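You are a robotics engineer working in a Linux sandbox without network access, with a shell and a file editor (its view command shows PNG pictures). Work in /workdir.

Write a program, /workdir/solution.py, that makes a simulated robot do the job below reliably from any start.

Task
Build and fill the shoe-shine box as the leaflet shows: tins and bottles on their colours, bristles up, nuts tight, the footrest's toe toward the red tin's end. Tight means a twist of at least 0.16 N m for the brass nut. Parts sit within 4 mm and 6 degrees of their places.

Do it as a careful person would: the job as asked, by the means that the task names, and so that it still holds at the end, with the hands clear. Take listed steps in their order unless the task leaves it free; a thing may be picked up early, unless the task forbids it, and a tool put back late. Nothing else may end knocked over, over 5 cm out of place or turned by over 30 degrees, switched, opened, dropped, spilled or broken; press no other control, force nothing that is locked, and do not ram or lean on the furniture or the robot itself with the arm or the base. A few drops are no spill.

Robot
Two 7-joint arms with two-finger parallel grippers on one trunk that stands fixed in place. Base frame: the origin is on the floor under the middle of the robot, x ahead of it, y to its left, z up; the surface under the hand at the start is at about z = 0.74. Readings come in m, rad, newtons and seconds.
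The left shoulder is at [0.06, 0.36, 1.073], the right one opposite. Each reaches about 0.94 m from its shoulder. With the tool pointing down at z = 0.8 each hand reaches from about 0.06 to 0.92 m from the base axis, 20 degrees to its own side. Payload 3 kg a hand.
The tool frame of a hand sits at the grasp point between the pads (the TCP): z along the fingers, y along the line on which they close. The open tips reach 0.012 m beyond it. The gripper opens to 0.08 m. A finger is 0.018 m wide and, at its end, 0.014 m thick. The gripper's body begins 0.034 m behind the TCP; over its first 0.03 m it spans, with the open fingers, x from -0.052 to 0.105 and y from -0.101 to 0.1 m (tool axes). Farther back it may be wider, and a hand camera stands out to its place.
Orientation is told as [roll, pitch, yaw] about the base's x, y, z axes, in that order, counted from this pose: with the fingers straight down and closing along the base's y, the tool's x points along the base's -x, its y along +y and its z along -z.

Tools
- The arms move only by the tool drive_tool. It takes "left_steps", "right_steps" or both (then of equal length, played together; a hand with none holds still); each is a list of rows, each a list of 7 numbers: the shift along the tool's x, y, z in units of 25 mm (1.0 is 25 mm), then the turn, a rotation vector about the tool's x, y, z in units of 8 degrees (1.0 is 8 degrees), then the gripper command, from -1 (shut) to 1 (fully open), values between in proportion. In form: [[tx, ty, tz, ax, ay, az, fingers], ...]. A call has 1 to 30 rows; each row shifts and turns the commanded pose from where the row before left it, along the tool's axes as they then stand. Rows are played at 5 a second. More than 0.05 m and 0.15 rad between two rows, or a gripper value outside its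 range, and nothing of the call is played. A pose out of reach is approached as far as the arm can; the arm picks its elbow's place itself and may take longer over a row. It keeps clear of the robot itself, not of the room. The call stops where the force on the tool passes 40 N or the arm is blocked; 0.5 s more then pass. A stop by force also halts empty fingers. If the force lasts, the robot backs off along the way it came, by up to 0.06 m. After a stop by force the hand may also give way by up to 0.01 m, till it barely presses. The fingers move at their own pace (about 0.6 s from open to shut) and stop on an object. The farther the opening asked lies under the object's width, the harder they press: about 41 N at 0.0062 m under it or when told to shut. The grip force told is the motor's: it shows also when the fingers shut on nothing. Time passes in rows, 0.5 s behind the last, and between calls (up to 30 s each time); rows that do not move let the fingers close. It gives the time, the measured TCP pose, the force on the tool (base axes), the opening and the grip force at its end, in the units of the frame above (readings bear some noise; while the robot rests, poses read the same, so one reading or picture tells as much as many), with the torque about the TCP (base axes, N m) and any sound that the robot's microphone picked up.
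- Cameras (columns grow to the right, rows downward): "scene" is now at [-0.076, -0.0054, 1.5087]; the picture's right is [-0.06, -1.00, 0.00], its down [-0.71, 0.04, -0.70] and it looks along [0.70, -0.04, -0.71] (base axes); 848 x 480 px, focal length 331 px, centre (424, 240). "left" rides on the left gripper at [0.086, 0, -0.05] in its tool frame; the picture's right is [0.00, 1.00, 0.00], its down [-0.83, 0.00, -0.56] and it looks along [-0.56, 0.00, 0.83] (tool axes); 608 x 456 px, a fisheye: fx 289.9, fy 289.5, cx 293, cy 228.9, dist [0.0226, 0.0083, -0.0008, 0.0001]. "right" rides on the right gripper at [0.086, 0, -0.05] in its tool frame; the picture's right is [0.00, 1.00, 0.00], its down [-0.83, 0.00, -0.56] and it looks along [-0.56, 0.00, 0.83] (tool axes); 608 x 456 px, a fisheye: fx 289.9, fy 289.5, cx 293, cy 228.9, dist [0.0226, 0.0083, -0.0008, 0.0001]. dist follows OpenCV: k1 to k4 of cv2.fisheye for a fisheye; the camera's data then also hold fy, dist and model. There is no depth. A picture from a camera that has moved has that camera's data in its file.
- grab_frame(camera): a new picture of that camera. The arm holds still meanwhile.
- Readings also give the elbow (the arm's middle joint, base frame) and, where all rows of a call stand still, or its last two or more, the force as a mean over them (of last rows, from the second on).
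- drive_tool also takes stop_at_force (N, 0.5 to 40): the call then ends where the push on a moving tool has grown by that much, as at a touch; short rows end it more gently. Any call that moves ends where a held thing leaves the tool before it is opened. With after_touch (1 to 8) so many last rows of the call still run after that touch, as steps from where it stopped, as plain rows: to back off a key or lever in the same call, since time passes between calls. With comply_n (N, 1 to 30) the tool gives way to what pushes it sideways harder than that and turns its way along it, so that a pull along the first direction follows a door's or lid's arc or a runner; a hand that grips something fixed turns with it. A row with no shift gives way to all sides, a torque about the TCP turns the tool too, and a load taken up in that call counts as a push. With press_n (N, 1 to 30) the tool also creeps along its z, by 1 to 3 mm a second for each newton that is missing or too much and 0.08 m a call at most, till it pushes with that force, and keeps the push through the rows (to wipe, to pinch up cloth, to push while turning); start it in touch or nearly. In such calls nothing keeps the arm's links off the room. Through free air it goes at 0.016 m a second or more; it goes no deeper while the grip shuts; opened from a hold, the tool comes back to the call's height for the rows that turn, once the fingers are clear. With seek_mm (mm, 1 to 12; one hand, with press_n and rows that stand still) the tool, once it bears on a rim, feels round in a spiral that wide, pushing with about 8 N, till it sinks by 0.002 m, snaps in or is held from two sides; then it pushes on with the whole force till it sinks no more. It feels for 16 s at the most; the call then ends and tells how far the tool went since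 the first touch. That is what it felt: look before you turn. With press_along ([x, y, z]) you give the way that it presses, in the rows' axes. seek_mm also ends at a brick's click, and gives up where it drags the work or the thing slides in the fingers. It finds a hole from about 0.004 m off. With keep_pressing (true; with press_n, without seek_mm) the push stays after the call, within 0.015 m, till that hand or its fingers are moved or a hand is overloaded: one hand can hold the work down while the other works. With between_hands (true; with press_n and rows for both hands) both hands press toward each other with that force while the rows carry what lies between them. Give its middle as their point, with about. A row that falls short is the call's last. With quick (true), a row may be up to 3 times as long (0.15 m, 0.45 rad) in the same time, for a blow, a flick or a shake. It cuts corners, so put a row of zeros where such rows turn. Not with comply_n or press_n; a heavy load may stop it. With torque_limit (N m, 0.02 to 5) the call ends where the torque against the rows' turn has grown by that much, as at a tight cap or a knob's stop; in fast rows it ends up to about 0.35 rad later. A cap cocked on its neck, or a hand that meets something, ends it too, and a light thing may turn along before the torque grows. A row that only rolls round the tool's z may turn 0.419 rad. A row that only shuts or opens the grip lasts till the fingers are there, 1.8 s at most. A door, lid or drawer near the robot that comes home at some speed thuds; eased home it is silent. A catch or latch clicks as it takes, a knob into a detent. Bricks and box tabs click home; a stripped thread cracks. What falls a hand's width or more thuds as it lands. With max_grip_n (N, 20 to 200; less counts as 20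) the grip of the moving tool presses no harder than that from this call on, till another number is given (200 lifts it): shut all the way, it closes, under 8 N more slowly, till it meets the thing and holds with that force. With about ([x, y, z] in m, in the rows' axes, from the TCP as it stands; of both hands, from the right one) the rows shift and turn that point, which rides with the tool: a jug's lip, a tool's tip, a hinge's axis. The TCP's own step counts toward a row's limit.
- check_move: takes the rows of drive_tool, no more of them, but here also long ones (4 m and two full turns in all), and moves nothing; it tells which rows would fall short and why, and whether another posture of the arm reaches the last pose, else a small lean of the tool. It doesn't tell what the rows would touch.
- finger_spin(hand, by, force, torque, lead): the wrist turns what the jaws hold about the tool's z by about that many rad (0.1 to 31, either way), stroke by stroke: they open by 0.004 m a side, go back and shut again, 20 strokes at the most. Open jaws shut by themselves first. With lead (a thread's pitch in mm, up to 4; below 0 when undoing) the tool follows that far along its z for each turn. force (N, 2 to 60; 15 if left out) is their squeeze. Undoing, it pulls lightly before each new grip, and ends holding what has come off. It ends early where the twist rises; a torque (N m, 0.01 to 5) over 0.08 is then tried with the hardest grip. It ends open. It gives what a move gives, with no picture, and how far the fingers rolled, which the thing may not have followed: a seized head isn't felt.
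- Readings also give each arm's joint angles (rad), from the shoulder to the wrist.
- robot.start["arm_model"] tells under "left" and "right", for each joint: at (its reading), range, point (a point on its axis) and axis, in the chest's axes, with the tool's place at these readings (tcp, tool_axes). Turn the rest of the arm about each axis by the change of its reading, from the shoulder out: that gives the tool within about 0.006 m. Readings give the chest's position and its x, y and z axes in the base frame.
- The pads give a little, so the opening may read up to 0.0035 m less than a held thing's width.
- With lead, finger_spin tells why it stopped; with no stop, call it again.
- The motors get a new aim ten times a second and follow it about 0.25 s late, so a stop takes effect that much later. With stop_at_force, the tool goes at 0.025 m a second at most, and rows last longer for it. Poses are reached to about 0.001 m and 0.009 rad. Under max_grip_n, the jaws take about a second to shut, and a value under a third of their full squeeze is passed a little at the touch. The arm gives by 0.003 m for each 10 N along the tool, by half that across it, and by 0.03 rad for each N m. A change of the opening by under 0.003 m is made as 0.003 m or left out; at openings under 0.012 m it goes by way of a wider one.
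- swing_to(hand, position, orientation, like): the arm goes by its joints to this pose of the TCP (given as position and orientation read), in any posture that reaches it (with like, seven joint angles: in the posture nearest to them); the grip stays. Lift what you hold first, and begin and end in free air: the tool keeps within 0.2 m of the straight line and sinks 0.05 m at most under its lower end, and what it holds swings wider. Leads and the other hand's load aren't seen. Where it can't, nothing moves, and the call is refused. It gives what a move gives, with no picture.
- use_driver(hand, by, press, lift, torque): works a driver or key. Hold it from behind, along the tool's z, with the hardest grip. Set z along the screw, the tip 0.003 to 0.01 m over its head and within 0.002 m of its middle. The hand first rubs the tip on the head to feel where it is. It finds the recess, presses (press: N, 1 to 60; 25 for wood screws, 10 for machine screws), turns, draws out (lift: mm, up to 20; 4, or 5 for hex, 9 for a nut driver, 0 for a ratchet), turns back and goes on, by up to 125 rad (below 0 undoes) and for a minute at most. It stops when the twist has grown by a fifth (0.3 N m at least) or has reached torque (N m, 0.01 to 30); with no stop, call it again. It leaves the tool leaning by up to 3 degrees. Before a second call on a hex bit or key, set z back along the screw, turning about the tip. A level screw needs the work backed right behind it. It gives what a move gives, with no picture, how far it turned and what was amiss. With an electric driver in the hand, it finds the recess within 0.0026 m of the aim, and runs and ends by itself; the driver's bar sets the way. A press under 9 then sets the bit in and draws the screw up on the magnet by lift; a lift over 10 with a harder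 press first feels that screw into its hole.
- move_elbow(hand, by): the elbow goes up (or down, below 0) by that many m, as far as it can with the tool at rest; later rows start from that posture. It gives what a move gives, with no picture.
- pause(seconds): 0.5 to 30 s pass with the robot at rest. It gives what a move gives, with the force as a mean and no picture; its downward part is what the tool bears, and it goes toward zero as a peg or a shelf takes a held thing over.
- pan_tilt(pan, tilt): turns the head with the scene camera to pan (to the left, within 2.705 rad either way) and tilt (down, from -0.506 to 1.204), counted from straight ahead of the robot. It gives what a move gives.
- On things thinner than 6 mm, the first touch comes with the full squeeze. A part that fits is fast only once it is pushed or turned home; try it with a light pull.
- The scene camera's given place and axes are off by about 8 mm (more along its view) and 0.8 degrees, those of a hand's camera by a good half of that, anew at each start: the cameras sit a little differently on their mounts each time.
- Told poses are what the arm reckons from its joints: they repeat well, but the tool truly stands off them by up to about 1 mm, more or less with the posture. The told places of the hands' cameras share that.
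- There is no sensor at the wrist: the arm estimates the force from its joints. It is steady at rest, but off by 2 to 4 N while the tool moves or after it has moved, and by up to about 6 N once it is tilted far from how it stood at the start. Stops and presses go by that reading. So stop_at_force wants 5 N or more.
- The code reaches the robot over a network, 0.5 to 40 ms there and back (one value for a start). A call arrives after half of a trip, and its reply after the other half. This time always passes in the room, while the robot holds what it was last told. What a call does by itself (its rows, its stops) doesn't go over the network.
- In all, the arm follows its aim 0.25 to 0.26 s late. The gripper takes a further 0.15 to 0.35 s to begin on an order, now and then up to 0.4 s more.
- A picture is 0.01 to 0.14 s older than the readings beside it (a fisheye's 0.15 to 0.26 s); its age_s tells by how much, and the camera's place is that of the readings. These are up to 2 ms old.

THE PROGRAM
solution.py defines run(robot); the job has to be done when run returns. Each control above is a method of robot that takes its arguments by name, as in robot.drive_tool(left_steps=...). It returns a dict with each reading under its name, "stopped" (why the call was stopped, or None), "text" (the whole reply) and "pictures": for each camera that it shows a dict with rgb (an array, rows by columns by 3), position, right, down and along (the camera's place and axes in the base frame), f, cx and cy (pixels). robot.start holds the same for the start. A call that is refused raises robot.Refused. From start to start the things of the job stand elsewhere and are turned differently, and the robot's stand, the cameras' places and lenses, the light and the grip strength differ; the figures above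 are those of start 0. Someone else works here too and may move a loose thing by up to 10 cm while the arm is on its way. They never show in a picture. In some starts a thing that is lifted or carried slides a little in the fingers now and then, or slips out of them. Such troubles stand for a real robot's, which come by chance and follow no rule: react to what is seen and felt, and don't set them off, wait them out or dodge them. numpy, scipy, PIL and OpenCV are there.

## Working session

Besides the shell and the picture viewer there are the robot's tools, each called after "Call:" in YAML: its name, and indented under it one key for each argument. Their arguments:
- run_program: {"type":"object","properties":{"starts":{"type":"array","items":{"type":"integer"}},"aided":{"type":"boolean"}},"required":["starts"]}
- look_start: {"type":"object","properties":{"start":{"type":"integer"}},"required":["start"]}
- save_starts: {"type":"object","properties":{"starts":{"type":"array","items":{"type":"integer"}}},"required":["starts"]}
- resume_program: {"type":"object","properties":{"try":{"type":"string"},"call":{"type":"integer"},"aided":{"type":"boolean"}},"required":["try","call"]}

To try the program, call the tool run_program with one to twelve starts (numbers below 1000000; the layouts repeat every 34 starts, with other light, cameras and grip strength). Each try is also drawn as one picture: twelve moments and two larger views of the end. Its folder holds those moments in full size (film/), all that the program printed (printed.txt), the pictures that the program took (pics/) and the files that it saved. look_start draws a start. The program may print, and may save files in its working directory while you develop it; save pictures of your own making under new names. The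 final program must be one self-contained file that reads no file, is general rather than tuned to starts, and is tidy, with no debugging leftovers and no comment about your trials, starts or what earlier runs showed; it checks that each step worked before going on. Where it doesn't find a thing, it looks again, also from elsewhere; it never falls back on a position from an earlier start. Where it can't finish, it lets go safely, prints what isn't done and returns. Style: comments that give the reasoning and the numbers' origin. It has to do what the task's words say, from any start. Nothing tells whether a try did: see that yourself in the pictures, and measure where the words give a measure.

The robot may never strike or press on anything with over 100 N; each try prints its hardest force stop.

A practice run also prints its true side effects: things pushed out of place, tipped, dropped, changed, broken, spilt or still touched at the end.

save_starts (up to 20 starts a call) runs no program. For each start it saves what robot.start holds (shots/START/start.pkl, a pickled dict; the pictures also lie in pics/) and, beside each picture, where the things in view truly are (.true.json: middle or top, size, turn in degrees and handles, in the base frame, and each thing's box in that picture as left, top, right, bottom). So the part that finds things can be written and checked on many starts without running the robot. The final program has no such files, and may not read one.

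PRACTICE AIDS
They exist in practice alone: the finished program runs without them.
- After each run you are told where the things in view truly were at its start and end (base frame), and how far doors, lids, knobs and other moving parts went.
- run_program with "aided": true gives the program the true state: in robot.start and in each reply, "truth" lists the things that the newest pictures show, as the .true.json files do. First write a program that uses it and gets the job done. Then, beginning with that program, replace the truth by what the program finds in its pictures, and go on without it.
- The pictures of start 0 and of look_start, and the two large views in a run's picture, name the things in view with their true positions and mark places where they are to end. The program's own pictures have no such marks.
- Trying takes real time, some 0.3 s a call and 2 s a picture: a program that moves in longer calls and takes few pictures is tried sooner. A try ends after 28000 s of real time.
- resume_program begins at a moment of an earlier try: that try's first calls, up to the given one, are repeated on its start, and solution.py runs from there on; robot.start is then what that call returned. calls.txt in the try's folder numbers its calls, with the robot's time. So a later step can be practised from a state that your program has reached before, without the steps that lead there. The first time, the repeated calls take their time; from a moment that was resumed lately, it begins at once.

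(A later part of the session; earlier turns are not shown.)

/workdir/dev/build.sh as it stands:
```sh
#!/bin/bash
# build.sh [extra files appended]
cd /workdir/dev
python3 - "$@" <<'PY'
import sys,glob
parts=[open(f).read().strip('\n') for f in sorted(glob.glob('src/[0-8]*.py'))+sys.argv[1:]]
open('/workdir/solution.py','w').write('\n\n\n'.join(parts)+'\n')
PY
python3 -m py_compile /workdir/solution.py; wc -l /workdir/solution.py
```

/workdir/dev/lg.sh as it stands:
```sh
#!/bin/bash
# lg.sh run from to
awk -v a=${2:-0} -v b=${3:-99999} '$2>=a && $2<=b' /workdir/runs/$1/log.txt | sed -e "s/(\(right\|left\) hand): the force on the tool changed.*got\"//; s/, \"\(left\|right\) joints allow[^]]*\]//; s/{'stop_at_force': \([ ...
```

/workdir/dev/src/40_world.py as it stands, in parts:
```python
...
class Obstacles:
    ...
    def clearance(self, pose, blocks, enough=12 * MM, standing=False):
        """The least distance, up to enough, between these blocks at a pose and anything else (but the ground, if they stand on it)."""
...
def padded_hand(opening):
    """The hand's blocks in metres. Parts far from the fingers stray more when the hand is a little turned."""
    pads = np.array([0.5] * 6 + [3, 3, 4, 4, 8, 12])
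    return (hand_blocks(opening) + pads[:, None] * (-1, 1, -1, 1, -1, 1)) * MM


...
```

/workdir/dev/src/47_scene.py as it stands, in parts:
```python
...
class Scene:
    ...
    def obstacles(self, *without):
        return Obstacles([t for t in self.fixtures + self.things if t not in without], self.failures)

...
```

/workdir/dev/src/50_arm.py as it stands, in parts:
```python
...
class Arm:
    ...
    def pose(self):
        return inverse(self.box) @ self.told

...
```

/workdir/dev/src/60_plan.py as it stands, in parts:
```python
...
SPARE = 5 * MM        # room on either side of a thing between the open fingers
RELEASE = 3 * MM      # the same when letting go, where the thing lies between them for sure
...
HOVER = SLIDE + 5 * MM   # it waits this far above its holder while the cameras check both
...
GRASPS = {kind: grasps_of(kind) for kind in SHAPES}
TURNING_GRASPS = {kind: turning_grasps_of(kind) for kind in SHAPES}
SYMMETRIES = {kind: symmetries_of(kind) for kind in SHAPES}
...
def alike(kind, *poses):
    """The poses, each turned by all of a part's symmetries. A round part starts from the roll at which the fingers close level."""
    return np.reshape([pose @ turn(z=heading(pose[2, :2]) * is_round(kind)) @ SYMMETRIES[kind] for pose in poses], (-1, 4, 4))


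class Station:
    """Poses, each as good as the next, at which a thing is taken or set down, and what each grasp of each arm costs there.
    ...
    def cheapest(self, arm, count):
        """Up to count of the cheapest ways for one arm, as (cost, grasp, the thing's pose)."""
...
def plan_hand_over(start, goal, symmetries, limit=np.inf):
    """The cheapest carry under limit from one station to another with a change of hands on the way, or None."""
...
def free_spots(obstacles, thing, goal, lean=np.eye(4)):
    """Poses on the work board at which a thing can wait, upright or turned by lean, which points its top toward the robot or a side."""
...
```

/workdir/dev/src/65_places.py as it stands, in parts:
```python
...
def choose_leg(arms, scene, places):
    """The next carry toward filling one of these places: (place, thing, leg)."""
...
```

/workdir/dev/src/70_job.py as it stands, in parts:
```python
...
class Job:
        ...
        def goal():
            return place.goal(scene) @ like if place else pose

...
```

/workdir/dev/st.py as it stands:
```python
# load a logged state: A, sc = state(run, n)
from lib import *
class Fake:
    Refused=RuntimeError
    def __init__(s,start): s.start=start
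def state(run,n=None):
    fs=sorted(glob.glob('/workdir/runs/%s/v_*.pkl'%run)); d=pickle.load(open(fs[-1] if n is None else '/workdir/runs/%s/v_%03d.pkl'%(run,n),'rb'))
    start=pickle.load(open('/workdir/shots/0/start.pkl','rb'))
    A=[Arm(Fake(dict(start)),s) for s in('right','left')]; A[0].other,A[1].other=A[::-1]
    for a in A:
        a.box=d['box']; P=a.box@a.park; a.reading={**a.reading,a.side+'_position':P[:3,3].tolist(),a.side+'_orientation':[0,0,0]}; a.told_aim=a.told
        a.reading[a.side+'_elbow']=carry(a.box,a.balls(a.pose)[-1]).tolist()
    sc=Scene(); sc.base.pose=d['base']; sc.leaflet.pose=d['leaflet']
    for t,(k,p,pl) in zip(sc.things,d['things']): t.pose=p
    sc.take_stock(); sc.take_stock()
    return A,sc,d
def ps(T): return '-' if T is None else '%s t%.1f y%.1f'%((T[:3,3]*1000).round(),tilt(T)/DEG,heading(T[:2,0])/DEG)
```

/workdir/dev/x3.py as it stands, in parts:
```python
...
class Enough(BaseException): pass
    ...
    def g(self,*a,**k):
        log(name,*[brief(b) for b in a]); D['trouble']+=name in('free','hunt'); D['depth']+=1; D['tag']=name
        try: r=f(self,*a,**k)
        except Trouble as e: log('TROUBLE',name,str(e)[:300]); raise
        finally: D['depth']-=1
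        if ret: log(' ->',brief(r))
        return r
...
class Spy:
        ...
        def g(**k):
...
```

```bash
cd /workdir/dev; export OMP_NUM_THREADS=1 OPENBLAS_NUM_THREADS=1; cat > t62.py <<'E'
from st import *
A,sc,d=state('027_start38',44)
th=[t for t in sc.things if t.kind=='brush'][0]; print(ps(th.pose), A[0].box[:3,3])
place=[p for p in sc.places if p.kind=='brush'][0]
ob=sc.obstacles(th); kind='brush'; goal=place.goal(sc)
start=Station(A,ob,alike(kind,th.pose),GRASPS[kind]+TURNING_GRASPS[kind])
end=Station(A,ob,alike(kind,goal),GRASPS[kind],place.mouth+HOVER,RELEASE)
def gs(g): return '%s y%s z%s'%((g.pose[:3,3]*1000).round(),g.pose[:3,1].round(1),g.pose[:3,2].round(2))
for a in A:
    c=start.cheapest(a,20); print(a.side,len(c))
    for x in c[:20]: print('  ',round(x[0],1),gs(x[1]))
    c=end.cheapest(a,200); print(a.side,'end',len(c),[ (round(x[0],1),int(x[1].pose[0,3]*1000)) for x in c[:10]])
spots=free_spots(ob,th,goal)
for p in spots[:6]:
    s=Station(A,ob,alike(kind,p),GRASPS[kind]); print(ps(p),[len(s.cheapest(a,200)) for a in A], plan_hand_over(start,s,SYMMETRIES[kind]))
print(plan_hand_over(start,end,SYMMETRIES[kind]))
E
python3 t62.py
```

```text
[   6. -206.    1.] t96.6 y-169.3 [ 0.656 -0.14   0.767]
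right 0
right end 26 [(np.float64(0.4), 0), (np.float64(0.6), 0), (np.float64(0.9), 0), (np.float64(1.0), 0), (np.float64(1.0), 0), (np.float64(1.2), 0), (np.float64(1.5), 0), (np.float64(1.5), 0), (np.float64(1.5), 0), (np.float64(1.8), 0)]
left 0
left end 0 []
[-145. -205.  -14.] t0.0 y90.0 [7, 0] None
[ -10. -205.  -14.] t0.0 y45.0 [0, 0] None
[ -10. -205.  -14.] t0.0 y90.0 [4, 0] None
[-115. -250.  -14.] t0.0 y135.0 [87, 0] None
[ -70. -265.  -14.] t0.0 y45.0 [30, 0] None
[-100. -310.  -14.] t0.0 y45.0 [98, 0] None
None
```

```bash
cd /workdir/dev; export OMP_NUM_THREADS=1 OPENBLAS_NUM_THREADS=1; cat > t62.py <<'E'
from st import *
def gs(g): return '%s y%s z%s'%((g.pose[:3,3]*1000).round(),g.pose[:3,1].round(1),g.pose[:3,2].round(2))
for n in (37,44,51):
  A,sc,d=state('027_start38',n)
  th=[t for t in sc.things if t.kind=='brush'][0]; print(ps(th.pose), A[0].box[:3,3])
  place=[p for p in sc.places if p.kind=='brush'][0]
  ob=sc.obstacles(th); kind='brush'; goal=place.goal(sc)
  G=TURNING_GRASPS[kind]
  start=Station(A,ob,alike(kind,th.pose),G)
  print(len(G),np.isfinite(start.costs).sum(1),[len(start.cheapest(a,20)) for a in A])
  for k in np.where(np.isfinite(start.efforts[0]).any(-1))[0][:8]:
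    j=start.efforts[0,k].argmin(); print('  ',gs(G[k]),start.efforts[0,k,j].round(1),ob.clearance(start.poses[j]@G[k].pose,padded_hand(G[k].width+2*SPARE))*1000)
  t0=time.time(); p,t,L=choose_leg(A,sc,[place]); print(time.time()-t0,t.kind,L.arm.side,L.grasp.rough,L.then,ps(L.goal))
E
python3 t62.py; grep -n "brush" src/20_shapes.py
```

```text
[ -83. -362.    1.] t95.6 y-176.6 [ 0.656 -0.138  0.765]
136 [30  0] [7, 0]
   [-32.   1.  16.] y[ 0.  0. -1.] z[ 0.5  -0.87  0.  ] 1.7 -13.185219030922992
   [-32.   1.  16.] y[ 0.  0. -1.] z[ 0.26 -0.97  0.  ] 1.5 -4.16118559270423
   [-32.   1.  16.] y[ 0.  0. -1.] z[ 0. -1.  0.] 1.5 -1.2285999631181048
   [-32.   1.  16.] y[ 0.  0. -1.] z[-0.26 -0.97  0.  ] 4.3 -3.2295076281125494
   [-32.   1.  16.] y[0. 0. 1.] z[-0.26 -0.97  0.  ] 2.5 -3.2295076281125494
   [-32.   1.  16.] y[0. 0. 1.] z[ 0. -1.  0.] 0.1 -1.2285999631181048
   [-32.   1.  16.] y[0. 0. 1.] z[ 0.26 -0.97  0.  ] 0.1 -3.1548658411406203
   [-32.   1.  16.] y[0. 0. 1.] z[ 0.5  -0.87  0.  ] 0.4 -13.185219030922992
14.62576961517334 brush right True None [   8. -206.    9.] t95.6 y-170.0
[   6. -206.    1.] t96.6 y-169.3 [ 0.656 -0.14   0.767]
136 [30  0] [0, 0]
   [-32.   1.  16.] y[ 0.  0. -1.] z[ 0.5  -0.87  0.  ] 1.4 -24.76905951542273
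   [-32.   1.  16.] y[ 0.  0. -1.] z[ 0.26 -0.97  0.  ] 1.1 -13.742179659362197
   [-32.   1.  16.] y[ 0.  0. -1.] z[ 0. -1.  0.] 1.0 -2.255237410896704
   [-32.   1.  16.] y[ 0.  0. -1.] z[-0.26 -0.97  0.  ] 2.1 -4.270807167787093
   [-32.   1.  16.] y[0. 0. 1.] z[-0.26 -0.97  0.  ] 1.2 -4.270807167787093
   [-32.   1.  16.] y[0. 0. 1.] z[ 0. -1.  0.] 0.0 -2.255237410896704
   [-32.   1.  16.] y[0. 0. 1.] z[ 0.26 -0.97  0.  ] 0.1 -13.742179659362197
   [-32.   1.  16.] y[0. 0. 1.] z[ 0.5  -0.87  0.  ] 0.4 -24.76905951542273
16.330923795700073 brush right True None [ -73. -380.    9.] t96.6 y-130.0
[ -73. -382.    1.] t94.4 y-129.9 [ 0.656 -0.14   0.767]
136 [24  0] [4, 0]
   [-32.   1.  16.] y[ 0.  0. -1.] z[-0.26 -0.97  0.  ] 2.1 -2.389781914609571
   [-32.   1.  16.] y[0. 0. 1.] z[-0.5  -0.87  0.  ] 2.8 -9.366751200749992
   [-32.   1.  16.] y[0. 0. 1.] z[-0.26 -0.97  0.  ] 1.3 -2.389781914609571
   [-32.   1.  16.] y[0. 0. 1.] z[ 0. -1.  0.] 0.3 -2.8999070229496633
   [-32.   1.  16.] y[0. 0. 1.] z[ 0.26 -0.97  0.  ] 0.1 -6.226920724702545
   [-32.   1.  16.] y[0. 0. 1.] z[ 0.5  -0.87  0.  ] 0.4 -10.708394732883164
   [-32.   5.  16.] y[ 0.  0. -1.] z[-0.26 -0.97  0.  ] 2.1 -0.5608335270677507
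   [-32.   5.  16.] y[0. 0. 1.] z[-0.5  -0.87  0.  ] 2.7 -5.378517812048204
14.590171098709106 brush right True None [   8. -221.    9.] t94.4 y-170.0
30:    'brush': Shape(block(-41, 41, -13.6, 13.6, 0, 13.5, 'beech', rims=(True, False)),
46:         'white bottle': (41, 88), 'blue bottle': (41, 42), 'dauber': (41, -1), 'brush': (37, -66.5)}
57:    x, y = SEATS['brush']
```

```bash
cd /workdir/dev; ./build.sh x3.py; cp -r src src_028
```

```text
2671 /workdir/solution.py
```

Call:
run_program:
  starts: [110,123,114,117,118,120]

```text
start 110: the program ran to its end; ended at 1953 s after 791 calls; force stops 0; side effects: none; picture: runs/028_start110/film.png
truly, at the start (base frame, m): side board middle [0.54, 0.31, 0.773], turned -90.0 degrees; end board middle [0.66, 0.265, 0.821], turned -90.0 degrees; side board middle [0.59, 0.31, 0.773], turned -90.0 degrees; end board middle [0.745, 0.365, 0.821], turned -90.0 degrees; pale divider middle [0.49, 0.31, 0.768], turned -90.0 degrees; small black polish tin middle [0.535, -0.196, 0.763], turned 128.0 degrees; small brown polish tin middle [0.565, -0.293, 0.763], turned -90.0 degrees; small red polish tin middle [0.577, -0.408, 0.763], turned -91.0 degrees; white lotion bottle middle [0.723, -0.482, 0.754], turned 0.0 degrees; blue lotion bottle middle [0.74, -0.255, 0.791], turned -90.0 degrees; round dauber middle [0.635, -0.186, 0.781], turned -145.0 degrees; buffing brush middle [0.741, -0.336, 0.768], turned 7.0 degrees; bridge board middle [0.495, 0.01, 0.769], turned -90.0 degrees; cast footrest middle [0.655, -0.332, 0.778], turned -90.0 degrees; brass nut middle [0.499, -0.303, 0.76], turned 51.0 degrees; brass nut middle [0.488, -0.418, 0.76], turned 94.0 degrees
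truly, at the end (base frame, m): side board middle [0.731, 0.008, 0.788], turned -90.0 degrees; end board middle [0.655, -0.118, 0.836], turned 180.0 degrees; side board middle [0.579, 0.009, 0.788], turned -90.0 degrees; end board middle [0.655, 0.138, 0.836], turned 0.0 degrees; pale divider middle [0.655, 0.01, 0.783], turned -90.0 degrees; small black polish tin middle [0.619, 0.083, 0.778], turned 167.0 degrees; small brown polish tin middle [0.618, 0.01, 0.778], turned -67.0 degrees; small red polish tin middle [0.618, -0.062, 0.778], turned 8.0 degrees; white lotion bottle middle [0.697, 0.097, 0.806], turned 178.0 degrees; blue lotion bottle middle [0.697, 0.052, 0.806], turned -63.0 degrees; round dauber middle [0.697, 0.009, 0.796], turned -72.0 degrees; buffing brush middle [0.692, -0.056, 0.783], turned -90.0 degrees; bridge board middle [0.654, 0.009, 0.884], turned -90.0 degrees; cast footrest middle [0.654, 0.008, 0.902], turned -90.0 degrees; brass nut middle [0.655, -0.118, 0.899], turned 116.0 degrees; brass nut middle [0.655, 0.138, 0.899], turned -163.0 degrees
Trying again: the red tin did not come up with the hand.
Trying again: the right arm was stopped: stopped in row 19 (right hand): the held thing left the tool; the commanded pose is now the measured one.
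Trying again: the brush has slid so that the hand has no room.
Trying again: the divider did not come up with the hand.
The box is built and filled.

start 123: the program ran to its end; ended at 1778 s after 739 calls; force stops 0; side effects: none; picture: runs/028_start123/film.png
truly, at the start (base frame, m): side board middle [0.54, 0.31, 0.773], turned -90.0 degrees; end board middle [0.66, 0.265, 0.821], turned -90.0 degrees; side board middle [0.59, 0.31, 0.773], turned -90.0 degrees; end board middle [0.745, 0.365, 0.821], turned -90.0 degrees; pale divider middle [0.49, 0.31, 0.768], turned -90.0 degrees; small black polish tin middle [0.784, -0.213, 0.763], turned -11.0 degrees; small brown polish tin middle [0.565, -0.293, 0.763], turned -90.0 degrees; small red polish tin middle [0.579, -0.417, 0.763], turned 148.0 degrees; white lotion bottle middle [0.834, -0.341, 0.754], turned 90.0 degrees; blue lotion bottle middle [0.504, -0.22, 0.791], turned 119.0 degrees; round dauber middle [0.465, -0.266, 0.781], turned 178.0 degrees; buffing brush middle [0.742, -0.42, 0.768], turned 117.0 degrees; bridge board middle [0.495, 0.01, 0.769], turned -90.0 degrees; cast footrest middle [0.655, -0.331, 0.778], turned -90.0 degrees; brass nut middle [0.703, -0.215, 0.76], turned -30.0 degrees; brass nut middle [0.49, -0.39, 0.763], turned -90.0 degrees
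truly, at the end (base frame, m): side board middle [0.731, 0.009, 0.788], turned -90.0 degrees; end board middle [0.655, -0.117, 0.836], turned 0.0 degrees; side board middle [0.579, 0.009, 0.788], turned -90.0 degrees; end board middle [0.654, 0.137, 0.836], turned 0.0 degrees; pale divider middle [0.656, 0.01, 0.783], turned -90.0 degrees; small black polish tin middle [0.618, 0.083, 0.778], turned 72.0 degrees; small brown polish tin middle [0.619, 0.011, 0.778], turned -19.0 degrees; small red polish tin middle [0.619, -0.062, 0.778], turned 177.0 degrees; white lotion bottle middle [0.696, 0.097, 0.806], turned -2.0 degrees; blue lotion bottle middle [0.696, 0.052, 0.806], turned 148.0 degrees; round dauber middle [0.696, 0.009, 0.796], turned -88.0 degrees; buffing brush middle [0.692, -0.056, 0.783], turned 90.0 degrees; bridge board middle [0.655, 0.01, 0.884], turned -90.0 degrees; cast footrest middle [0.655, 0.008, 0.902], turned -90.0 degrees; brass nut middle [0.655, -0.117, 0.899], turned -75.0 degrees; brass nut middle [0.654, 0.137, 0.899], turned -49.0 degrees
Trying again: the left arm was stopped: stopped in row 5 (left hand): the held thing left the tool; the commanded pose is now the measured one.
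Trying again: the end board did not come up with the hand.
The box is built and filled.

start 114: the program ran to its end; ended at 1705 s after 725 calls; force stops 0; side effects: none; picture: runs/028_start114/film.png
truly, at the start (base frame, m): side board middle [0.64, 0.16, 0.773], turned -90.0 degrees; end board middle [0.76, 0.115, 0.821], turned -90.0 degrees; side board middle [0.69, 0.16, 0.773], turned -90.0 degrees; end board middle [0.845, 0.215, 0.821], turned -90.0 degrees; pale divider middle [0.59, 0.16, 0.768], turned -90.0 degrees; small black polish tin middle [0.564, -0.462, 0.763], turned -43.0 degrees; small brown polish tin middle [0.592, -0.378, 0.763], turned 156.0 degrees; small red polish tin middle [0.665, -0.531, 0.763], turned -90.0 degrees; white lotion bottle middle [0.928, -0.309, 0.776], turned -107.0 degrees; blue lotion bottle middle [0.631, -0.456, 0.791], turned -16.0 degrees; round dauber middle [0.884, -0.361, 0.781], turned -177.0 degrees; buffing brush middle [0.837, -0.446, 0.768], turned 1.0 degrees; bridge board middle [0.595, -0.14, 0.769], turned -90.0 degrees; cast footrest middle [0.828, -0.574, 0.775], turned -10.0 degrees; brass nut middle [0.821, -0.361, 0.76], turned 10.0 degrees; brass nut middle [0.59, -0.54, 0.763], turned -90.0 degrees
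truly, at the end (base frame, m): side board middle [0.828, -0.142, 0.788], turned -90.0 degrees; end board middle [0.752, -0.268, 0.836], turned 180.0 degrees; side board middle [0.677, -0.141, 0.788], turned -90.0 degrees; end board middle [0.752, -0.013, 0.836], turned 0.0 degrees; pale divider middle [0.753, -0.141, 0.783], turned -90.0 degrees; small black polish tin middle [0.717, -0.067, 0.778], turned 64.0 degrees; small brown polish tin middle [0.716, -0.14, 0.778], turned 152.0 degrees; small red polish tin middle [0.715, -0.213, 0.778], turned -79.0 degrees; white lotion bottle middle [0.794, -0.051, 0.806], turned -146.0 degrees; blue lotion bottle middle [0.793, -0.098, 0.806], turned -34.0 degrees; round dauber middle [0.794, -0.14, 0.796], turned -102.0 degrees; buffing brush middle [0.789, -0.206, 0.783], turned 90.0 degrees; bridge board middle [0.752, -0.14, 0.884], turned -90.0 degrees; cast footrest middle [0.752, -0.143, 0.902], turned -90.0 degrees; brass nut middle [0.752, -0.013, 0.899], turned 34.0 degrees; brass nut middle [0.752, -0.268, 0.899], turned -92.0 degrees
The box is built and filled.

start 117: the program ran to its end; ended at 1686 s after 714 calls; force stops 0; side effects: none; picture: runs/028_start117/film.png
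truly, at the start (base frame, m): side board middle [0.64, 0.16, 0.773], turned -90.0 degrees; end board middle [0.76, 0.115, 0.821], turned -90.0 degrees; side board middle [0.69, 0.16, 0.773], turned -90.0 degrees; end board middle [0.845, 0.215, 0.821], turned -90.0 degrees; pale divider middle [0.59, 0.16, 0.768], turned -90.0 degrees; small black polish tin middle [0.578, -0.349, 0.763], turned 104.0 degrees; small brown polish tin middle [0.665, -0.443, 0.763], turned -90.0 degrees; small red polish tin middle [0.665, -0.531, 0.763], turned -90.0 degrees; white lotion bottle middle [0.874, -0.365, 0.791], turned -85.0 degrees; blue lotion bottle middle [0.824, -0.395, 0.791], turned -33.0 degrees; round dauber middle [0.882, -0.473, 0.781], turned 73.0 degrees; buffing brush middle [0.845, -0.548, 0.768], turned 72.0 degrees; bridge board middle [0.595, -0.14, 0.769], turned -90.0 degrees; cast footrest middle [0.755, -0.481, 0.778], turned -90.0 degrees; brass nut middle [0.605, -0.434, 0.76], turned -145.0 degrees; brass nut middle [0.607, -0.578, 0.76], turned -66.0 degrees
truly, at the end (base frame, m): side board middle [0.831, -0.141, 0.788], turned -90.0 degrees; end board middle [0.755, -0.267, 0.836], turned -180.0 degrees; side board middle [0.679, -0.141, 0.788], turned -90.0 degrees; end board middle [0.755, -0.012, 0.836], turned 0.0 degrees; pale divider middle [0.756, -0.14, 0.783], turned -90.0 degrees; small black polish tin middle [0.719, -0.067, 0.778], turned 137.0 degrees; small brown polish tin middle [0.719, -0.14, 0.778], turned -71.0 degrees; small red polish tin middle [0.719, -0.212, 0.778], turned -55.0 degrees; white lotion bottle middle [0.796, -0.051, 0.806], turned -39.0 degrees; blue lotion bottle middle [0.797, -0.097, 0.806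], turned -35.0 degrees; round dauber middle [0.797, -0.14, 0.796], turned 43.0 degrees; buffing brush middle [0.792, -0.206, 0.783], turned -89.0 degrees; bridge board middle [0.755, -0.139, 0.884], turned -90.0 degrees; cast footrest middle [0.756, -0.141, 0.902], turned -90.0 degrees; brass nut middle [0.755, -0.012, 0.899], turned -130.0 degrees; brass nut middle [0.755, -0.267, 0.899], turned -51.0 degrees
Trying again: the right arm was stopped: stopped in row 3 (right hand): the held thing left the tool; the commanded pose is now the measured one.
The box is built and filled.

start 118: the program ran to its end; ended at 1720 s after 704 calls; force stops 0; side effects: none; picture: runs/028_start118/film.png
truly, at the start (base frame, m): side board middle [0.54, 0.16, 0.773], turned -90.0 degrees; end board middle [0.66, 0.115, 0.821], turned -90.0 degrees; side board middle [0.59, 0.16, 0.773], turned -90.0 degrees; end board middle [0.745, 0.215, 0.821], turned -90.0 degrees; pale divider middle [0.49, 0.16, 0.768], turned -90.0 degrees; small black polish tin middle [0.468, -0.339, 0.763], turned -164.0 degrees; small brown polish tin middle [0.571, -0.396, 0.763], turned -47.0 degrees; small red polish tin middle [0.565, -0.531, 0.763], turned -90.0 degrees; white lotion bottle middle [0.827, -0.307, 0.774], turned 64.0 degrees; blue lotion bottle middle [0.72, -0.429, 0.791], turned -8.0 degrees; round dauber middle [0.465, -0.508, 0.781], turned -171.0 degrees; buffing brush middle [0.74, -0.515, 0.768], turned -90.0 degrees; bridge board middle [0.495, -0.14, 0.769], turned -90.0 degrees; cast footrest middle [0.651, -0.559, 0.767], turned 84.0 degrees; brass nut middle [0.509, -0.465, 0.76], turned -66.0 degrees; brass nut middle [0.513, -0.556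, 0.76], turned -179.0 degrees
truly, at the end (base frame, m): side board middle [0.731, -0.139, 0.788], turned -90.0 degrees; end board middle [0.655, -0.267, 0.836], turned 180.0 degrees; side board middle [0.579, -0.139, 0.788], turned -90.0 degrees; end board middle [0.655, -0.012, 0.836], turned 0.0 degrees; pale divider middle [0.656, -0.14, 0.783], turned -90.0 degrees; small black polish tin middle [0.62, -0.066, 0.778], turned -89.0 degrees; small brown polish tin middle [0.619, -0.139, 0.778], turned -27.0 degrees; small red polish tin middle [0.618, -0.212, 0.778], turned -48.0 degrees; white lotion bottle middle [0.697, -0.051, 0.806], turned 173.0 degrees; blue lotion bottle middle [0.697, -0.097, 0.806], turned 25.0 degrees; round dauber middle [0.697, -0.14, 0.796], turned -96.0 degrees; buffing brush middle [0.693, -0.207, 0.783], turned -91.0 degrees; bridge board middle [0.655, -0.14, 0.884], turned -90.0 degrees; cast footrest middle [0.655, -0.141, 0.902], turned -90.0 degrees; brass nut middle [0.655, -0.012, 0.899], turned -34.0 degrees; brass nut middle [0.655, -0.267, 0.899], turned 176.0 degrees
The box is built and filled.

start 120: the program ran to its end; ended at 1757 s after 757 calls; force stops 0; side effects: none; picture: runs/028_start120/film.png
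truly, at the start (base frame, m): side board middle [0.64, 0.21, 0.773], turned -90.0 degrees; end board middle [0.76, 0.165, 0.821], turned -90.0 degrees; side board middle [0.69, 0.21, 0.773], turned -90.0 degrees; end board middle [0.845, 0.265, 0.821], turned -90.0 degrees; pale divider middle [0.59, 0.21, 0.768], turned -90.0 degrees; small black polish tin middle [0.572, -0.281, 0.763], turned 57.0 degrees; small brown polish tin middle [0.683, -0.401, 0.763], turned -110.0 degrees; small red polish tin middle [0.67, -0.513, 0.763], turned -48.0 degrees; white lotion bottle middle [0.924, -0.305, 0.776], turned -88.0 degrees; blue lotion bottle middle [0.84, -0.355, 0.791], turned -90.0 degrees; round dauber middle [0.664, -0.261, 0.781], turned 81.0 degrees; buffing brush middle [0.849, -0.517, 0.768], turned -142.0 degrees; bridge board middle [0.595, -0.09, 0.769], turned -90.0 degrees; cast footrest middle [0.755, -0.431, 0.778], turned -90.0 degrees; brass nut middle [0.59, -0.435, 0.763], turned -90.0 degrees; brass nut middle [0.59, -0.49, 0.763], turned -90.0 degrees
truly, at the end (base frame, m): side board middle [0.831, -0.09, 0.788], turned -90.0 degrees; end board middle [0.755, -0.217, 0.836], turned 0.0 degrees; side board middle [0.679, -0.09, 0.788], turned -90.0 degrees; end board middle [0.756, 0.038, 0.836], turned 0.0 degrees; pale divider middle [0.755, -0.09, 0.783], turned -90.0 degrees; small black polish tin middle [0.719, -0.017, 0.778], turned 99.0 degrees; small brown polish tin middle [0.719, -0.089, 0.778], turned -64.0 degrees; small red polish tin middle [0.718, -0.162, 0.778], turned -11.0 degrees; white lotion bottle middle [0.796, -0.001, 0.806], turned -131.0 degrees; blue lotion bottle middle [0.797, -0.047, 0.806], turned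 -92.0 degrees; round dauber middle [0.796, -0.09, 0.796], turned 65.0 degrees; buffing brush middle [0.792, -0.156, 0.783], turned -90.0 degrees; bridge board middle [0.755, -0.09, 0.884], turned -90.0 degrees; cast footrest middle [0.755, -0.091, 0.902], turned -90.0 degrees; brass nut middle [0.756, 0.038, 0.899], turned -150.0 degrees; brass nut middle [0.755, -0.217, 0.899], turned -157.0 degrees
Trying again: the right arm was stopped: stopped in row 14 (right hand): the held thing left the tool; the commanded pose is now the measured one.
The box is built and filled.
```

```bash
cd /workdir/dev; for s in 110 123 114 117 118 120; do echo == $s; grep -E "TROUBLE carry|hand_over|drag|hunt|NOTRAVEL|unwind|END|via" /workdir/runs/028_start$s/log.txt | cut -c1-200; done; grep -h "finger_spin" /workdir/runs/028_start11[04]/log.txt | sed -e "s/{'hand.*'torque': \([0-9.]*\), 'force': 20}/\1/; s/the twist at the wrist rose to the torque asked for/TWIST/" | cut -c1-200
```

```text
== 110
  61  140.5   TROUBLE carry the red tin did not come up with the hand
  64  146.3  hunt red tin 0.2700
 173  362.6   TROUBLE carry the right arm was stopped: stopped in row 19 (right hand): the held thing left the tool; the commanded pose is now the measured one
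 176  368.4  hunt brush 0.2700
 185  384.6  hunt dauber 0.2700
 205  469.3  carry brush left c7.7 g[-30.   0.   2.] l-180 via [-106.6   12.   188.6] t98.6 y160.6
 214  505.8   hand_over brush left c7.7 g[-30.   0.   2.] l-180 via [-106.6   12.   188.6] t98.6 y160.6
 252  586.9   TROUBLE carry the brush has slid so that the hand has no room
 259  602.1  hunt brush 0.2700
 418  949.7   TROUBLE carry the divider did not come up with the hand
 421  955.5  hunt divider 0.2700
 791 1952.6  END [('red tin', 4), ('brush', 7), ('dauber', 2), ('white bottle', 2), ('divider', 3)] []
== 123
 227  463.7  carry white bottle right c2.6 g[ 4.  0. 33.] l95 via [ -85.6 -180.3   -0.1] t90.0 y40.0
 277  571.0   TROUBLE carry the left arm was stopped: stopped in row 5 (left hand): the held thing left the tool; the commanded pose is now the measured one
 280  576.9  hunt white bottle 0.2700
 299  619.7  carry white bottle right c1.9 g[-4.  0. 47.] l-85 via [-123.3 -332.8   -0.1] t90.0 y36.6
 477  961.9   TROUBLE carry the end board did not come up with the hand
 480  967.8  hunt end board 0.2700
 739 1777.8  END [('red tin', 2), ('white bottle', 9), ('end board', 3)] []
== 114
 291  576.3  carry white bottle right c3.8 g[ 4.  0. 33.] l80 via [-108.3 -212.2   -0.1] t90.0 y80.0
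 725 1705.1  END [('brush', 3), ('white bottle', 4)] []
== 117
 152  317.0  carry brush right c9.8 g[32.  0. 21.] l30 via [ -85. -265.  -14.] t0.0 y90.0
 509  969.3   TROUBLE carry the right arm was stopped: stopped in row 3 (right hand): the held thing left the tool; the commanded pose is now the measured one
 512  975.0  hunt bridge 0.2700
 714 1685.9  END [('red tin', 2), ('brush', 3), ('dauber', 2), ('bridge', 3)] []
== 118
 251  497.8  carry white bottle right c2.6 g[-4.  0. 47.] l-65 via [ 101.7 -212.2   -0.1] t90.0 y-163.4
 704 1720.4  END [('brush', 2), ('white bottle', 4), ('footrest', 2)] []
== 120
 248  498.5  carry white bottle right c4.1 g[ 4.  0. 33.] l80 via [ -76.6 -190.    -0.1] t90.0 y0.0
 369  747.8    NOTRAVEL left [-32.3  77.3 237.2] t150.0 y-176.6 [-40.6  95.8 241. ] t150.9 y-176.8 [10. 29. 20. 98. 13. 31. 15.]
 605 1309.8  carry nut right c0.5 g[ 0.  0. 15.] l-0 via [-175.    5.  -14.] t0.0 y45.0
 616 1336.8   TROUBLE carry the right arm was stopped: stopped in row 14 (right hand): the held thing left the tool; the commanded pose is now the measured one
 619 1343.0  hunt nut 0.2700
 629 1360.6  carry nut right c0.7 g[ 0.  0. 15.] l-0 via [-175.    5.  -14.] t0.0 y45.0
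 757 1757.2  END [('red tin', 2), ('black tin', 2), ('white bottle', 4), ('nut', 4)] []
 679 1504.4      * finger_spin 0.25 {'stopped': None, 'fingers rolled': 19.373, 'strokes': 7} [1.1, 1.2, 1.0] 0.0413
 687 1594.1      * finger_spin 0.25 {'stopped': 'TWIST', 'fingers rolled': 18.623, 'strokes': 8} [0.1, 2.0, 0.6] 0.0414
 693 1616.9      * finger_spin 0.25 {'stopped': 'TWIST', 'fingers rolled': 0.314, 'strokes': 2} [0.7, 1.6, 0.6] 0.0414
 729 1749.2      * finger_spin 0.25 {'stopped': None, 'fingers rolled': 19.199, 'strokes': 7} [-0.9, 2.6, 1.0] 0.0414
 734 1834.6      * finger_spin 0.25 {'stopped': 'TWIST', 'fingers rolled': 18.605, 'strokes': 8} [0.1, -0.1, 2.1] 0.0415
 738 1854.9      * finger_spin 0.25 {'stopped': 'TWIST', 'fingers rolled': 0.035, 'strokes': 2} [1.0, -0.2, 0.8] 0.041
 602 1220.7      * finger_spin 0.25 {'stopped': None, 'fingers rolled': 17.802, 'strokes': 7} [0.0, 0.6, 1.3] 0.0414
 607 1294.4      * finger_spin 0.25 {'stopped': None, 'fingers rolled': 17.802, 'strokes': 7} [-1.7, 0.3, 1.4] 0.0403
 613 1328.4      * finger_spin 0.25 {'stopped': 'TWIST', 'fingers rolled': 2.164, 'strokes': 4} [-0.6, 0.6, 1.1] 0.0418
 619 1347.8      * finger_spin 0.22 {'stopped': 'TWIST', 'fingers rolled': 0.035, 'strokes': 2} [-0.2, 0.3, 1.3] 0.0405
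 653 1477.6      * finger_spin 0.25 {'stopped': None, 'fingers rolled': 18.5, 'strokes': 6} [-0.7, 0.8, 2.5] 0.0416
 658 1554.3      * finger_spin 0.25 {'stopped': None, 'fingers rolled': 18.518, 'strokes': 7} [-1.6, -0.5, 1.4] 0.0405
 662 1577.6      * finger_spin 0.25 {'stopped': 'TWIST', 'fingers rolled': 1.204, 'strokes': 2} [-1.9, 0.3, 1.3] 0.0408
 667 1596.6      * finger_spin 0.22 {'stopped': 'TWIST', 'fingers rolled': 0.367, 'strokes': 2} [-1.6, -0.1, 2.0] 0.0414
```

```bash
cd /workdir/dev; W=190 ./lg.sh 028_start110 115 165 | grep -v refit; echo ...; W=190 ./lg.sh 028_start110 335 640 | grep -vE "base|refit (nut|foot|blue|white|black|brown|red)"
```

```text
 50 115.2 look 15 right gap 80.0 q7 50 model 46 bend 26 q56 [-25. 29.] elb [-126. -8. 85.] miss 1.2 0.3
 54 124.2 look 16 right gap 80.0 q7 -124 model -129 bend 56 q56 [-28. 67.] elb [-97. -36. 57.] miss 1.0 0.3
 54 124.2 base [-0.1 -0.2 -0.3] [0.2 -0. -0.1]
 54 124.2 carry red tin right c0.8 g[0. 0. 21.] l-0 place
 57 132.6 look 17 right gap 62.0 q7 -48 model -46 bend 27 q56 [2. 27.] elb [-76. 12. 86.] miss 1.3 0.2
 61 140.5 * drive_tool {'stop_at_force': 15} {'stopped': 'stopped in row 6 (right hand): the held thing left the tool'} [-0.7, 0.8, -1.3] 0.0406
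 61 140.5 TROUBLE carry the red tin did not come up with the hand
 61 140.5 free right
 64 146.3 hunt red tin 0.2700
 64 146.3 review [-79.6 -418.2 0. ] 0.1450 0.2700
 67 150.2 look 18 right gap 80.0 q7 -49 model -51 bend 55 q56 [-15. 58.] elb [-148. -12. 49.] miss 1.0 0.3
 70 155.8 look 19 right gap 80.0 q7 43 model 38 bend 25 q56 [-18. 26.] elb [-177. -9. 79.] miss 0.4 0.3
 74 165.0 look 20 right gap 80.0 q7 -126 model -131 bend 62 q56 [-26. 75.] elb [-111. -40. 29.] miss 0.3 0.4
 74 165.0 base [-1.2 0.8 -0.8] [0.8 -0. 0.1]
 74 165.0 found red tin [-81.7 -414.6 -14. ] t0.0 y-0.2 0.52 
 74 165.0 search took 5 leaflet [188.1 -73. -21.4] t0.2 y7.6
 74 165.0 carry red tin right c0.8 g[0. 0. 21.] l-0 place
...
 166 348.0 look 36 right gap 37.8 q7 -187 model -185 bend 40 q56 [2. 40.] elb [-73. 3. 22.] miss 1.7 0.4
 166 348.0 refit brush 0.56 d[-0.1 0.2 -0. ] a0.1 
 171 356.8 set_down right [37. -66.8 0.2] t0.1 y89.9 P:brush
 172 361.1 * drive_tool {} {'stopped': 'stopped in row 19 (right hand): the held thing left the tool'} [0.6, -0.5, 0.5] 0.0
 172 361.1 TROUBLE set_down the right arm was stopped: stopped in row 19 (right hand): the held thing left the tool
 173 362.6 TROUBLE carry the right arm was stopped: stopped in row 19 (right hand): the held thing left the tool
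 173 362.6 free right
 176 368.4 hunt brush 0.2700
 176 368.4 review [47.5 -113.8 0. ] 0.1450 0.2700
 179 372.3 look 37 right gap 80.0 q7 -63 model -58 bend 68 q56 [-1. 72.] elb [-106. -21. -61.] miss 0.3 0.2
 182 377.8 look 38 right gap 80.0 q7 25 model 37 bend 41 q56 [6. 42.] elb [-139. 2. 7.] miss 0.3 0.2
 185 384.6 look 39 right gap 80.0 q7 -115 model -111 bend 63 q56 [20. 69.] elb [-108. -8. -41.] miss 0.5 0.3
 185 384.6 refit dauber -0.01 d[0. 0. 0.] a0.0 
 185 384.6 found dauber - 
 185 384.6 found brush [-55. -200.2 19. ] t178.6 y-52.9 0.51 
 185 384.6 search took 106 leaflet [188.1 -73. -21.4] t0.2 y7.6
 185 384.6 hunt dauber 0.2700
 185 384.6 review [-21. -196.2 0. ] 0.1450 0.2700
 188 419.5 look 40 right gap 80.0 q7 -41 model -35 bend 69 q56 [3. 71.] elb [-126. -6. -12.] miss 0.4 0.0
 191 424.9 look 41 right gap 80.0 q7 -139 model -136 bend 77 q56 [8. 78.] elb [-111. -12. -30.] miss 0.5 0.3
 195 433.3 look 42 right gap 80.0 q7 30 model 41 bend 61 q56 [-4. 72.] elb [-132. 7. -16.] miss 0.6 0.3
 195 433.3 refit brush 0.65 d[-0.6 0.7 0.2] a0.6 
 195 433.3 found dauber [-90.1 -231.1 -2.2] t93.7 y-68.7 0.52 
 195 433.3 search took 3 leaflet [188.1 -73. -21.4] t0.2 y7.6
 195 433.3 review [-56. -199.6 2.9] 0.0700 0.1900
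 198 455.6 look 43 right gap 80.0 q7 -60 model -55 bend 48 q56 [-6. 50.] elb [-109. -16. 45.] miss 1.0 0.2
 201 461.0 look 44 right gap 80.0 q7 24 model 35 bend 25 q56 [-1. 26.] elb [-121. 8. 64.] miss 0.7 0.3
 205 469.3 look 45 right gap 80.0 q7 -118 model -117 bend 71 q56 [-11. 78.] elb [-86. -26. 5.] miss 0.7 0.4
 205 469.3 refit dauber 0.60 d[-0.1 0.6 0. ] a0.3 
 205 469.3 refit brush 0.62 d[0.9 -0.1 -0.5] a1.4 
 205 469.3 carry brush left c7.7 g[-30. 0. 2.] l-180 via [-106.6 12. 188.6] t98.6 y160.6
 210 498.5 look 46 left gap 37.3 q7 -8 model -8 bend 54 q56 [2. 54.] elb [-55. 50. -51.] miss 0.8 0.4
 210 498.5 refit brush 0.59 d[1.2 -1.6 1.8] a4.5 
 210 498.5 refit dauber 0.57 d[-1.4 0.5 0.4] a1.9 
 214 505.8 hand_over brush left c7.7 g[-30. 0. 2.] l-180 via [-106.6 12. 188.6] t98.6 y160.6
 220 523.0 look 47 left gap 27.2 q7 68 model 74 bend -6 q56 [91. 72.] elb [-70. 36. 91.] miss 1.5 0.5
 222 524.2 look 48 right gap 37.8 q7 -114 model -108 bend 8 q56 [95. 103.] elb [-87. 108. 82.] miss 0.6 0.2
 222 524.2 hold brush 2 0.51 [-0.1 -0.6 2.4] [1.1 1.1 0.5] before after 
 225 528.1 look 49 left gap 27.2 q7 68 model 74 bend -6 q56 [91. 72.] elb [-70. 36. 91.] miss 1.5 0.5
 227 529.2 look 50 right gap 37.8 q7 -113 model -109 bend -2 q56 [103. 95.] elb [-97. 87. 83.] miss 0.6 0.5
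 227 529.2 hold brush 2 0.41 [1.7 0.1 -1.2] [0.4 -0.1 0.2] before after 
 227 529.2 refit brush 0.40 d[0.4 2.4 0.2] a0.6 
 235 546.8 set_down right [36.6 -65.8 -0.2] t0.1 y90.1 P:brush
 236 552.1 side 0.1s [-67.2 175.3 209.6] t135.0 y157.8
 239 559.2 look 51 right gap 27.2 q7 -81 model -52 bend 57 q56 [47. 72.] elb [-141. 82. -125.] miss 0.5 0.4
 241 560.5 look 52 left gap 80.0 q7 -62 model -55 bend 24 q56 [58. 55.] elb [-135. -4. 73.] miss 2.7 0.3
 241 560.5 hold brush 2 0.35 [1. 0.1 -5.9] [-0.3 0.4 0. ] before after 
 241 560.5 lower right [36.7 -66.2 -0. ] t0.1 y90.0 0.0070 False
 241 560.5 TROUBLE lower the brush has slid so that the hand has no room
 241 560.5 TROUBLE set_down the brush has slid so that the hand has no room
 242 563.5 put_back brush right c0.0 g[0. 0. 17.] l20 place None
 243 564.5 set_down right [-145. -190. -14.] t0.0 y0.0
 245 571.6 elbow right
 246 577.2 side 0.2s [-189.1 -8.7 209.1] t150.0 y123.7
 250 585.7 look 53 right gap 27.2 q7 2 model 15 bend 48 q56 [24. 52.] elb [-92. 40. 79.] miss 0.6 0.5
 252 586.9 look 54 left gap 80.0 q7 -61 model -53 bend 19 q56 [48. 32.] elb [-131. 71. 72.] miss 1.5 0.5
 252 586.9 hold brush 2 0.25 [0.9 0.3 0.6] [-0.1 0.1 0.2] before after 
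 252 586.9 lower right [-145. -190. -14.] t0.0 y0.0 0.0160 False
 252 586.9 TROUBLE lower the brush has slid so that the hand has no room
 252 586.9 TROUBLE set_down the brush has slid so that the hand has no room
 252 586.9 TROUBLE put_back the brush has slid so that the hand has no room
 252 586.9 TROUBLE carry the brush has slid so that the hand has no room
 252 586.9 free right
 254 592.7 * drive_tool F7 row 11 } [-0.1, 0.9, 0.4] 0.0272
 256 596.7 free left
 259 602.1 hunt brush 0.2700
 259 602.1 review [-145.3 -191. 0. ] 0.1450 0.2700
 263 614.5 look 55 right gap 79.6 q7 -51 model -52 bend 53 q56 [-14. 56.] elb [-139. -79. 61.] miss 1.0 0.3
 266 620.1 look 56 right gap 79.6 q7 45 model 34 bend 24 q56 [-25. 27.] elb [-158. -116. 78.] miss 1.1 0.3
 270 629.2 look 57 right gap 79.6 q7 -131 model -132 bend 60 q56 [-20. 69.] elb [-107. -69. 49.] miss 0.9 0.3
 270 629.2 refit dauber 0.49 d[1.4 -0.7 -0.4] a2.0 
 270 629.2 found dauber [-90.2 -230.9 -2.2] t93.6 y-68.8 0.44 
 270 629.2 found brush [-146.5 -191.1 -14. ] t0.0 y-0.1 0.65 
 270 629.2 search took 11 leaflet [188.1 -73. -21.4] t0.2 y7.6
 270 629.2 carry brush left c0.7 g[0. 0. 17.] l-0 place
```

```bash
cd /workdir/dev; W=190 ./lg.sh 028_start120 1040 1440 | grep -vE "base|look"
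```

```text
 541 1042.3 -> 0.0004
 548 1048.3 refit bridge P 0.88 d[-0.1 -0.5 0.3] a0.1 
 548 1048.3 carry nut right c0.6 g[0. 0. 15.] l-0 place
 550 1056.9 elbow right
 554 1065.6 refit nut 0.82 d[-0.1 -0.1 0. ] a0.0 
 554 1065.6 refit nut 0.67 d[0.1 -0. 0. ] a0.0 
 558 1073.0 set_down right [-0.1 -128.3 124. ] t0.0 y0.0 P:nut
 559 1078.8 side 0.2s [-167.8 41.7 365.7] t150.0 y153.7
 565 1089.3 refit end board P 0.64 d[-0. -0. 0.2] a0.4 
 565 1089.3 refit end board P 0.66 d[-0.3 0.6 -0. ] a0.2 
 565 1089.3 refit bridge P 0.87 d[0.1 0.4 -0.2] a0.2 
 565 1089.3 hold nut 2 0.51 [-0.5 -0.3 -0.3] [0. -0. 0.] before after 
 565 1089.3 lower right [-0.2 -128.3 124.1] t0.0 y0.1 0.0140 True
 573 1102.9 * drive_tool F7 row 10 } [0.0, -0.2, 2.0] 0.0261
 573 1102.9 -> 0.0066
 573 1102.9 spin right nut 0.0060
 579 1176.7 * finger_spin {'stopped': None, 'fingers rolled': 15.882, 'strokes': 6} [1.7, 0.4, 2.6] 0.0411
 584 1246.0 * finger_spin {'stopped': None, 'fingers rolled': 17.628, 'strokes': 7} [1.1, 0.0, 0.4] 0.0405
 588 1278.4 * finger_spin {'stopped': 'TWIST', 'fingers rolled': 4.171, 'strokes': 4} [-0.7, -1.0, 3.3] 0.0405
 593 1297.1 * finger_spin {'stopped': 'TWIST', 'fingers rolled': 0.384, 'strokes': 2} [-0.4, -2.6, 3.7] 0.0414
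 605 1309.8 refit nut P 0.63 d[-1. 0.1 0. ] a0.1 
 605 1309.8 carry nut right c0.5 g[0. 0. 15.] l-0 via [-175. 5. -14.] t0.0 y45.0
 610 1324.8 refit nut 0.74 d[-0.5 0. 0.2] a0.0 
 614 1332.1 set_down right [-175. 5. -14.] t0.0 y45.0 None
 615 1335.3 * drive_tool {} {'stopped': 'stopped in row 14 (right hand): the held thing left the tool'} [0.0, -0.1, 1.7] 0.0
 615 1335.3 TROUBLE set_down the right arm was stopped: stopped in row 14 (right hand): the held thing left the tool
 616 1336.8 TROUBLE carry the right arm was stopped: stopped in row 14 (right hand): the held thing left the tool
 616 1336.8 free right
 619 1343.0 hunt nut 0.2700
 619 1343.0 review [-171.4 -139. 0. ] 0.1450 0.2700
 629 1360.6 found nut [-170.3 -174.6 -14. ] t0.0 y-0.1 0.78 
 629 1360.6 search took 2 leaflet [188.4 -13.8 -21.6] t0.1 y-3.5
 629 1360.6 carry nut right c0.7 g[0. 0. 15.] l-0 via [-175. 5. -14.] t0.0 y45.0
 632 1369.9 refit nut 0.74 d[-0.7 -0.5 0. ] a0.0 
 636 1377.3 set_down right [-175. 5. -14.] t0.0 y45.0 None
 637 1380.8 side 0.2s [-175.1 197.1 194.8] t150.0 y90.0
 642 1389.2 refit end board P 0.71 d[-0.5 -0. -0.4] a0.1 
 642 1389.2 refit end board P 0.66 d[-0.2 -0.1 0.3] a0.2 
 642 1389.2 refit bridge P 0.86 d[0.1 -0.3 0.4] a0.3 
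 642 1389.2 hold nut 2 0.46 [-0.2 -0.4 0.9] [0. -0.1 -0. ] before after 
 642 1389.2 lower right [-175. 5. -14.] t0.0 y45.0 0.0160 False
 647 1399.4 * drive_tool F7 row 12 } [-2.4, -1.2, 2.3] 0.0261
 647 1399.4 -> -0.0006
 654 1405.0 refit nut 0.73 d[0.3 -0.2 -0. ] a0.0 
 654 1405.0 carry nut left c1.1 g[0. 0. 15.] l-0 place
 658 1418.0 refit nut 0.74 d[-0.5 1.1 -0. ] a0.0 
 662 1425.2 set_down left [0.4 128.5 124.1] t0.0 y-104.9 P:nut
 663 1430.0 side 0.1s [44.9 -53.3 336.6] t150.0 y-56.3
```

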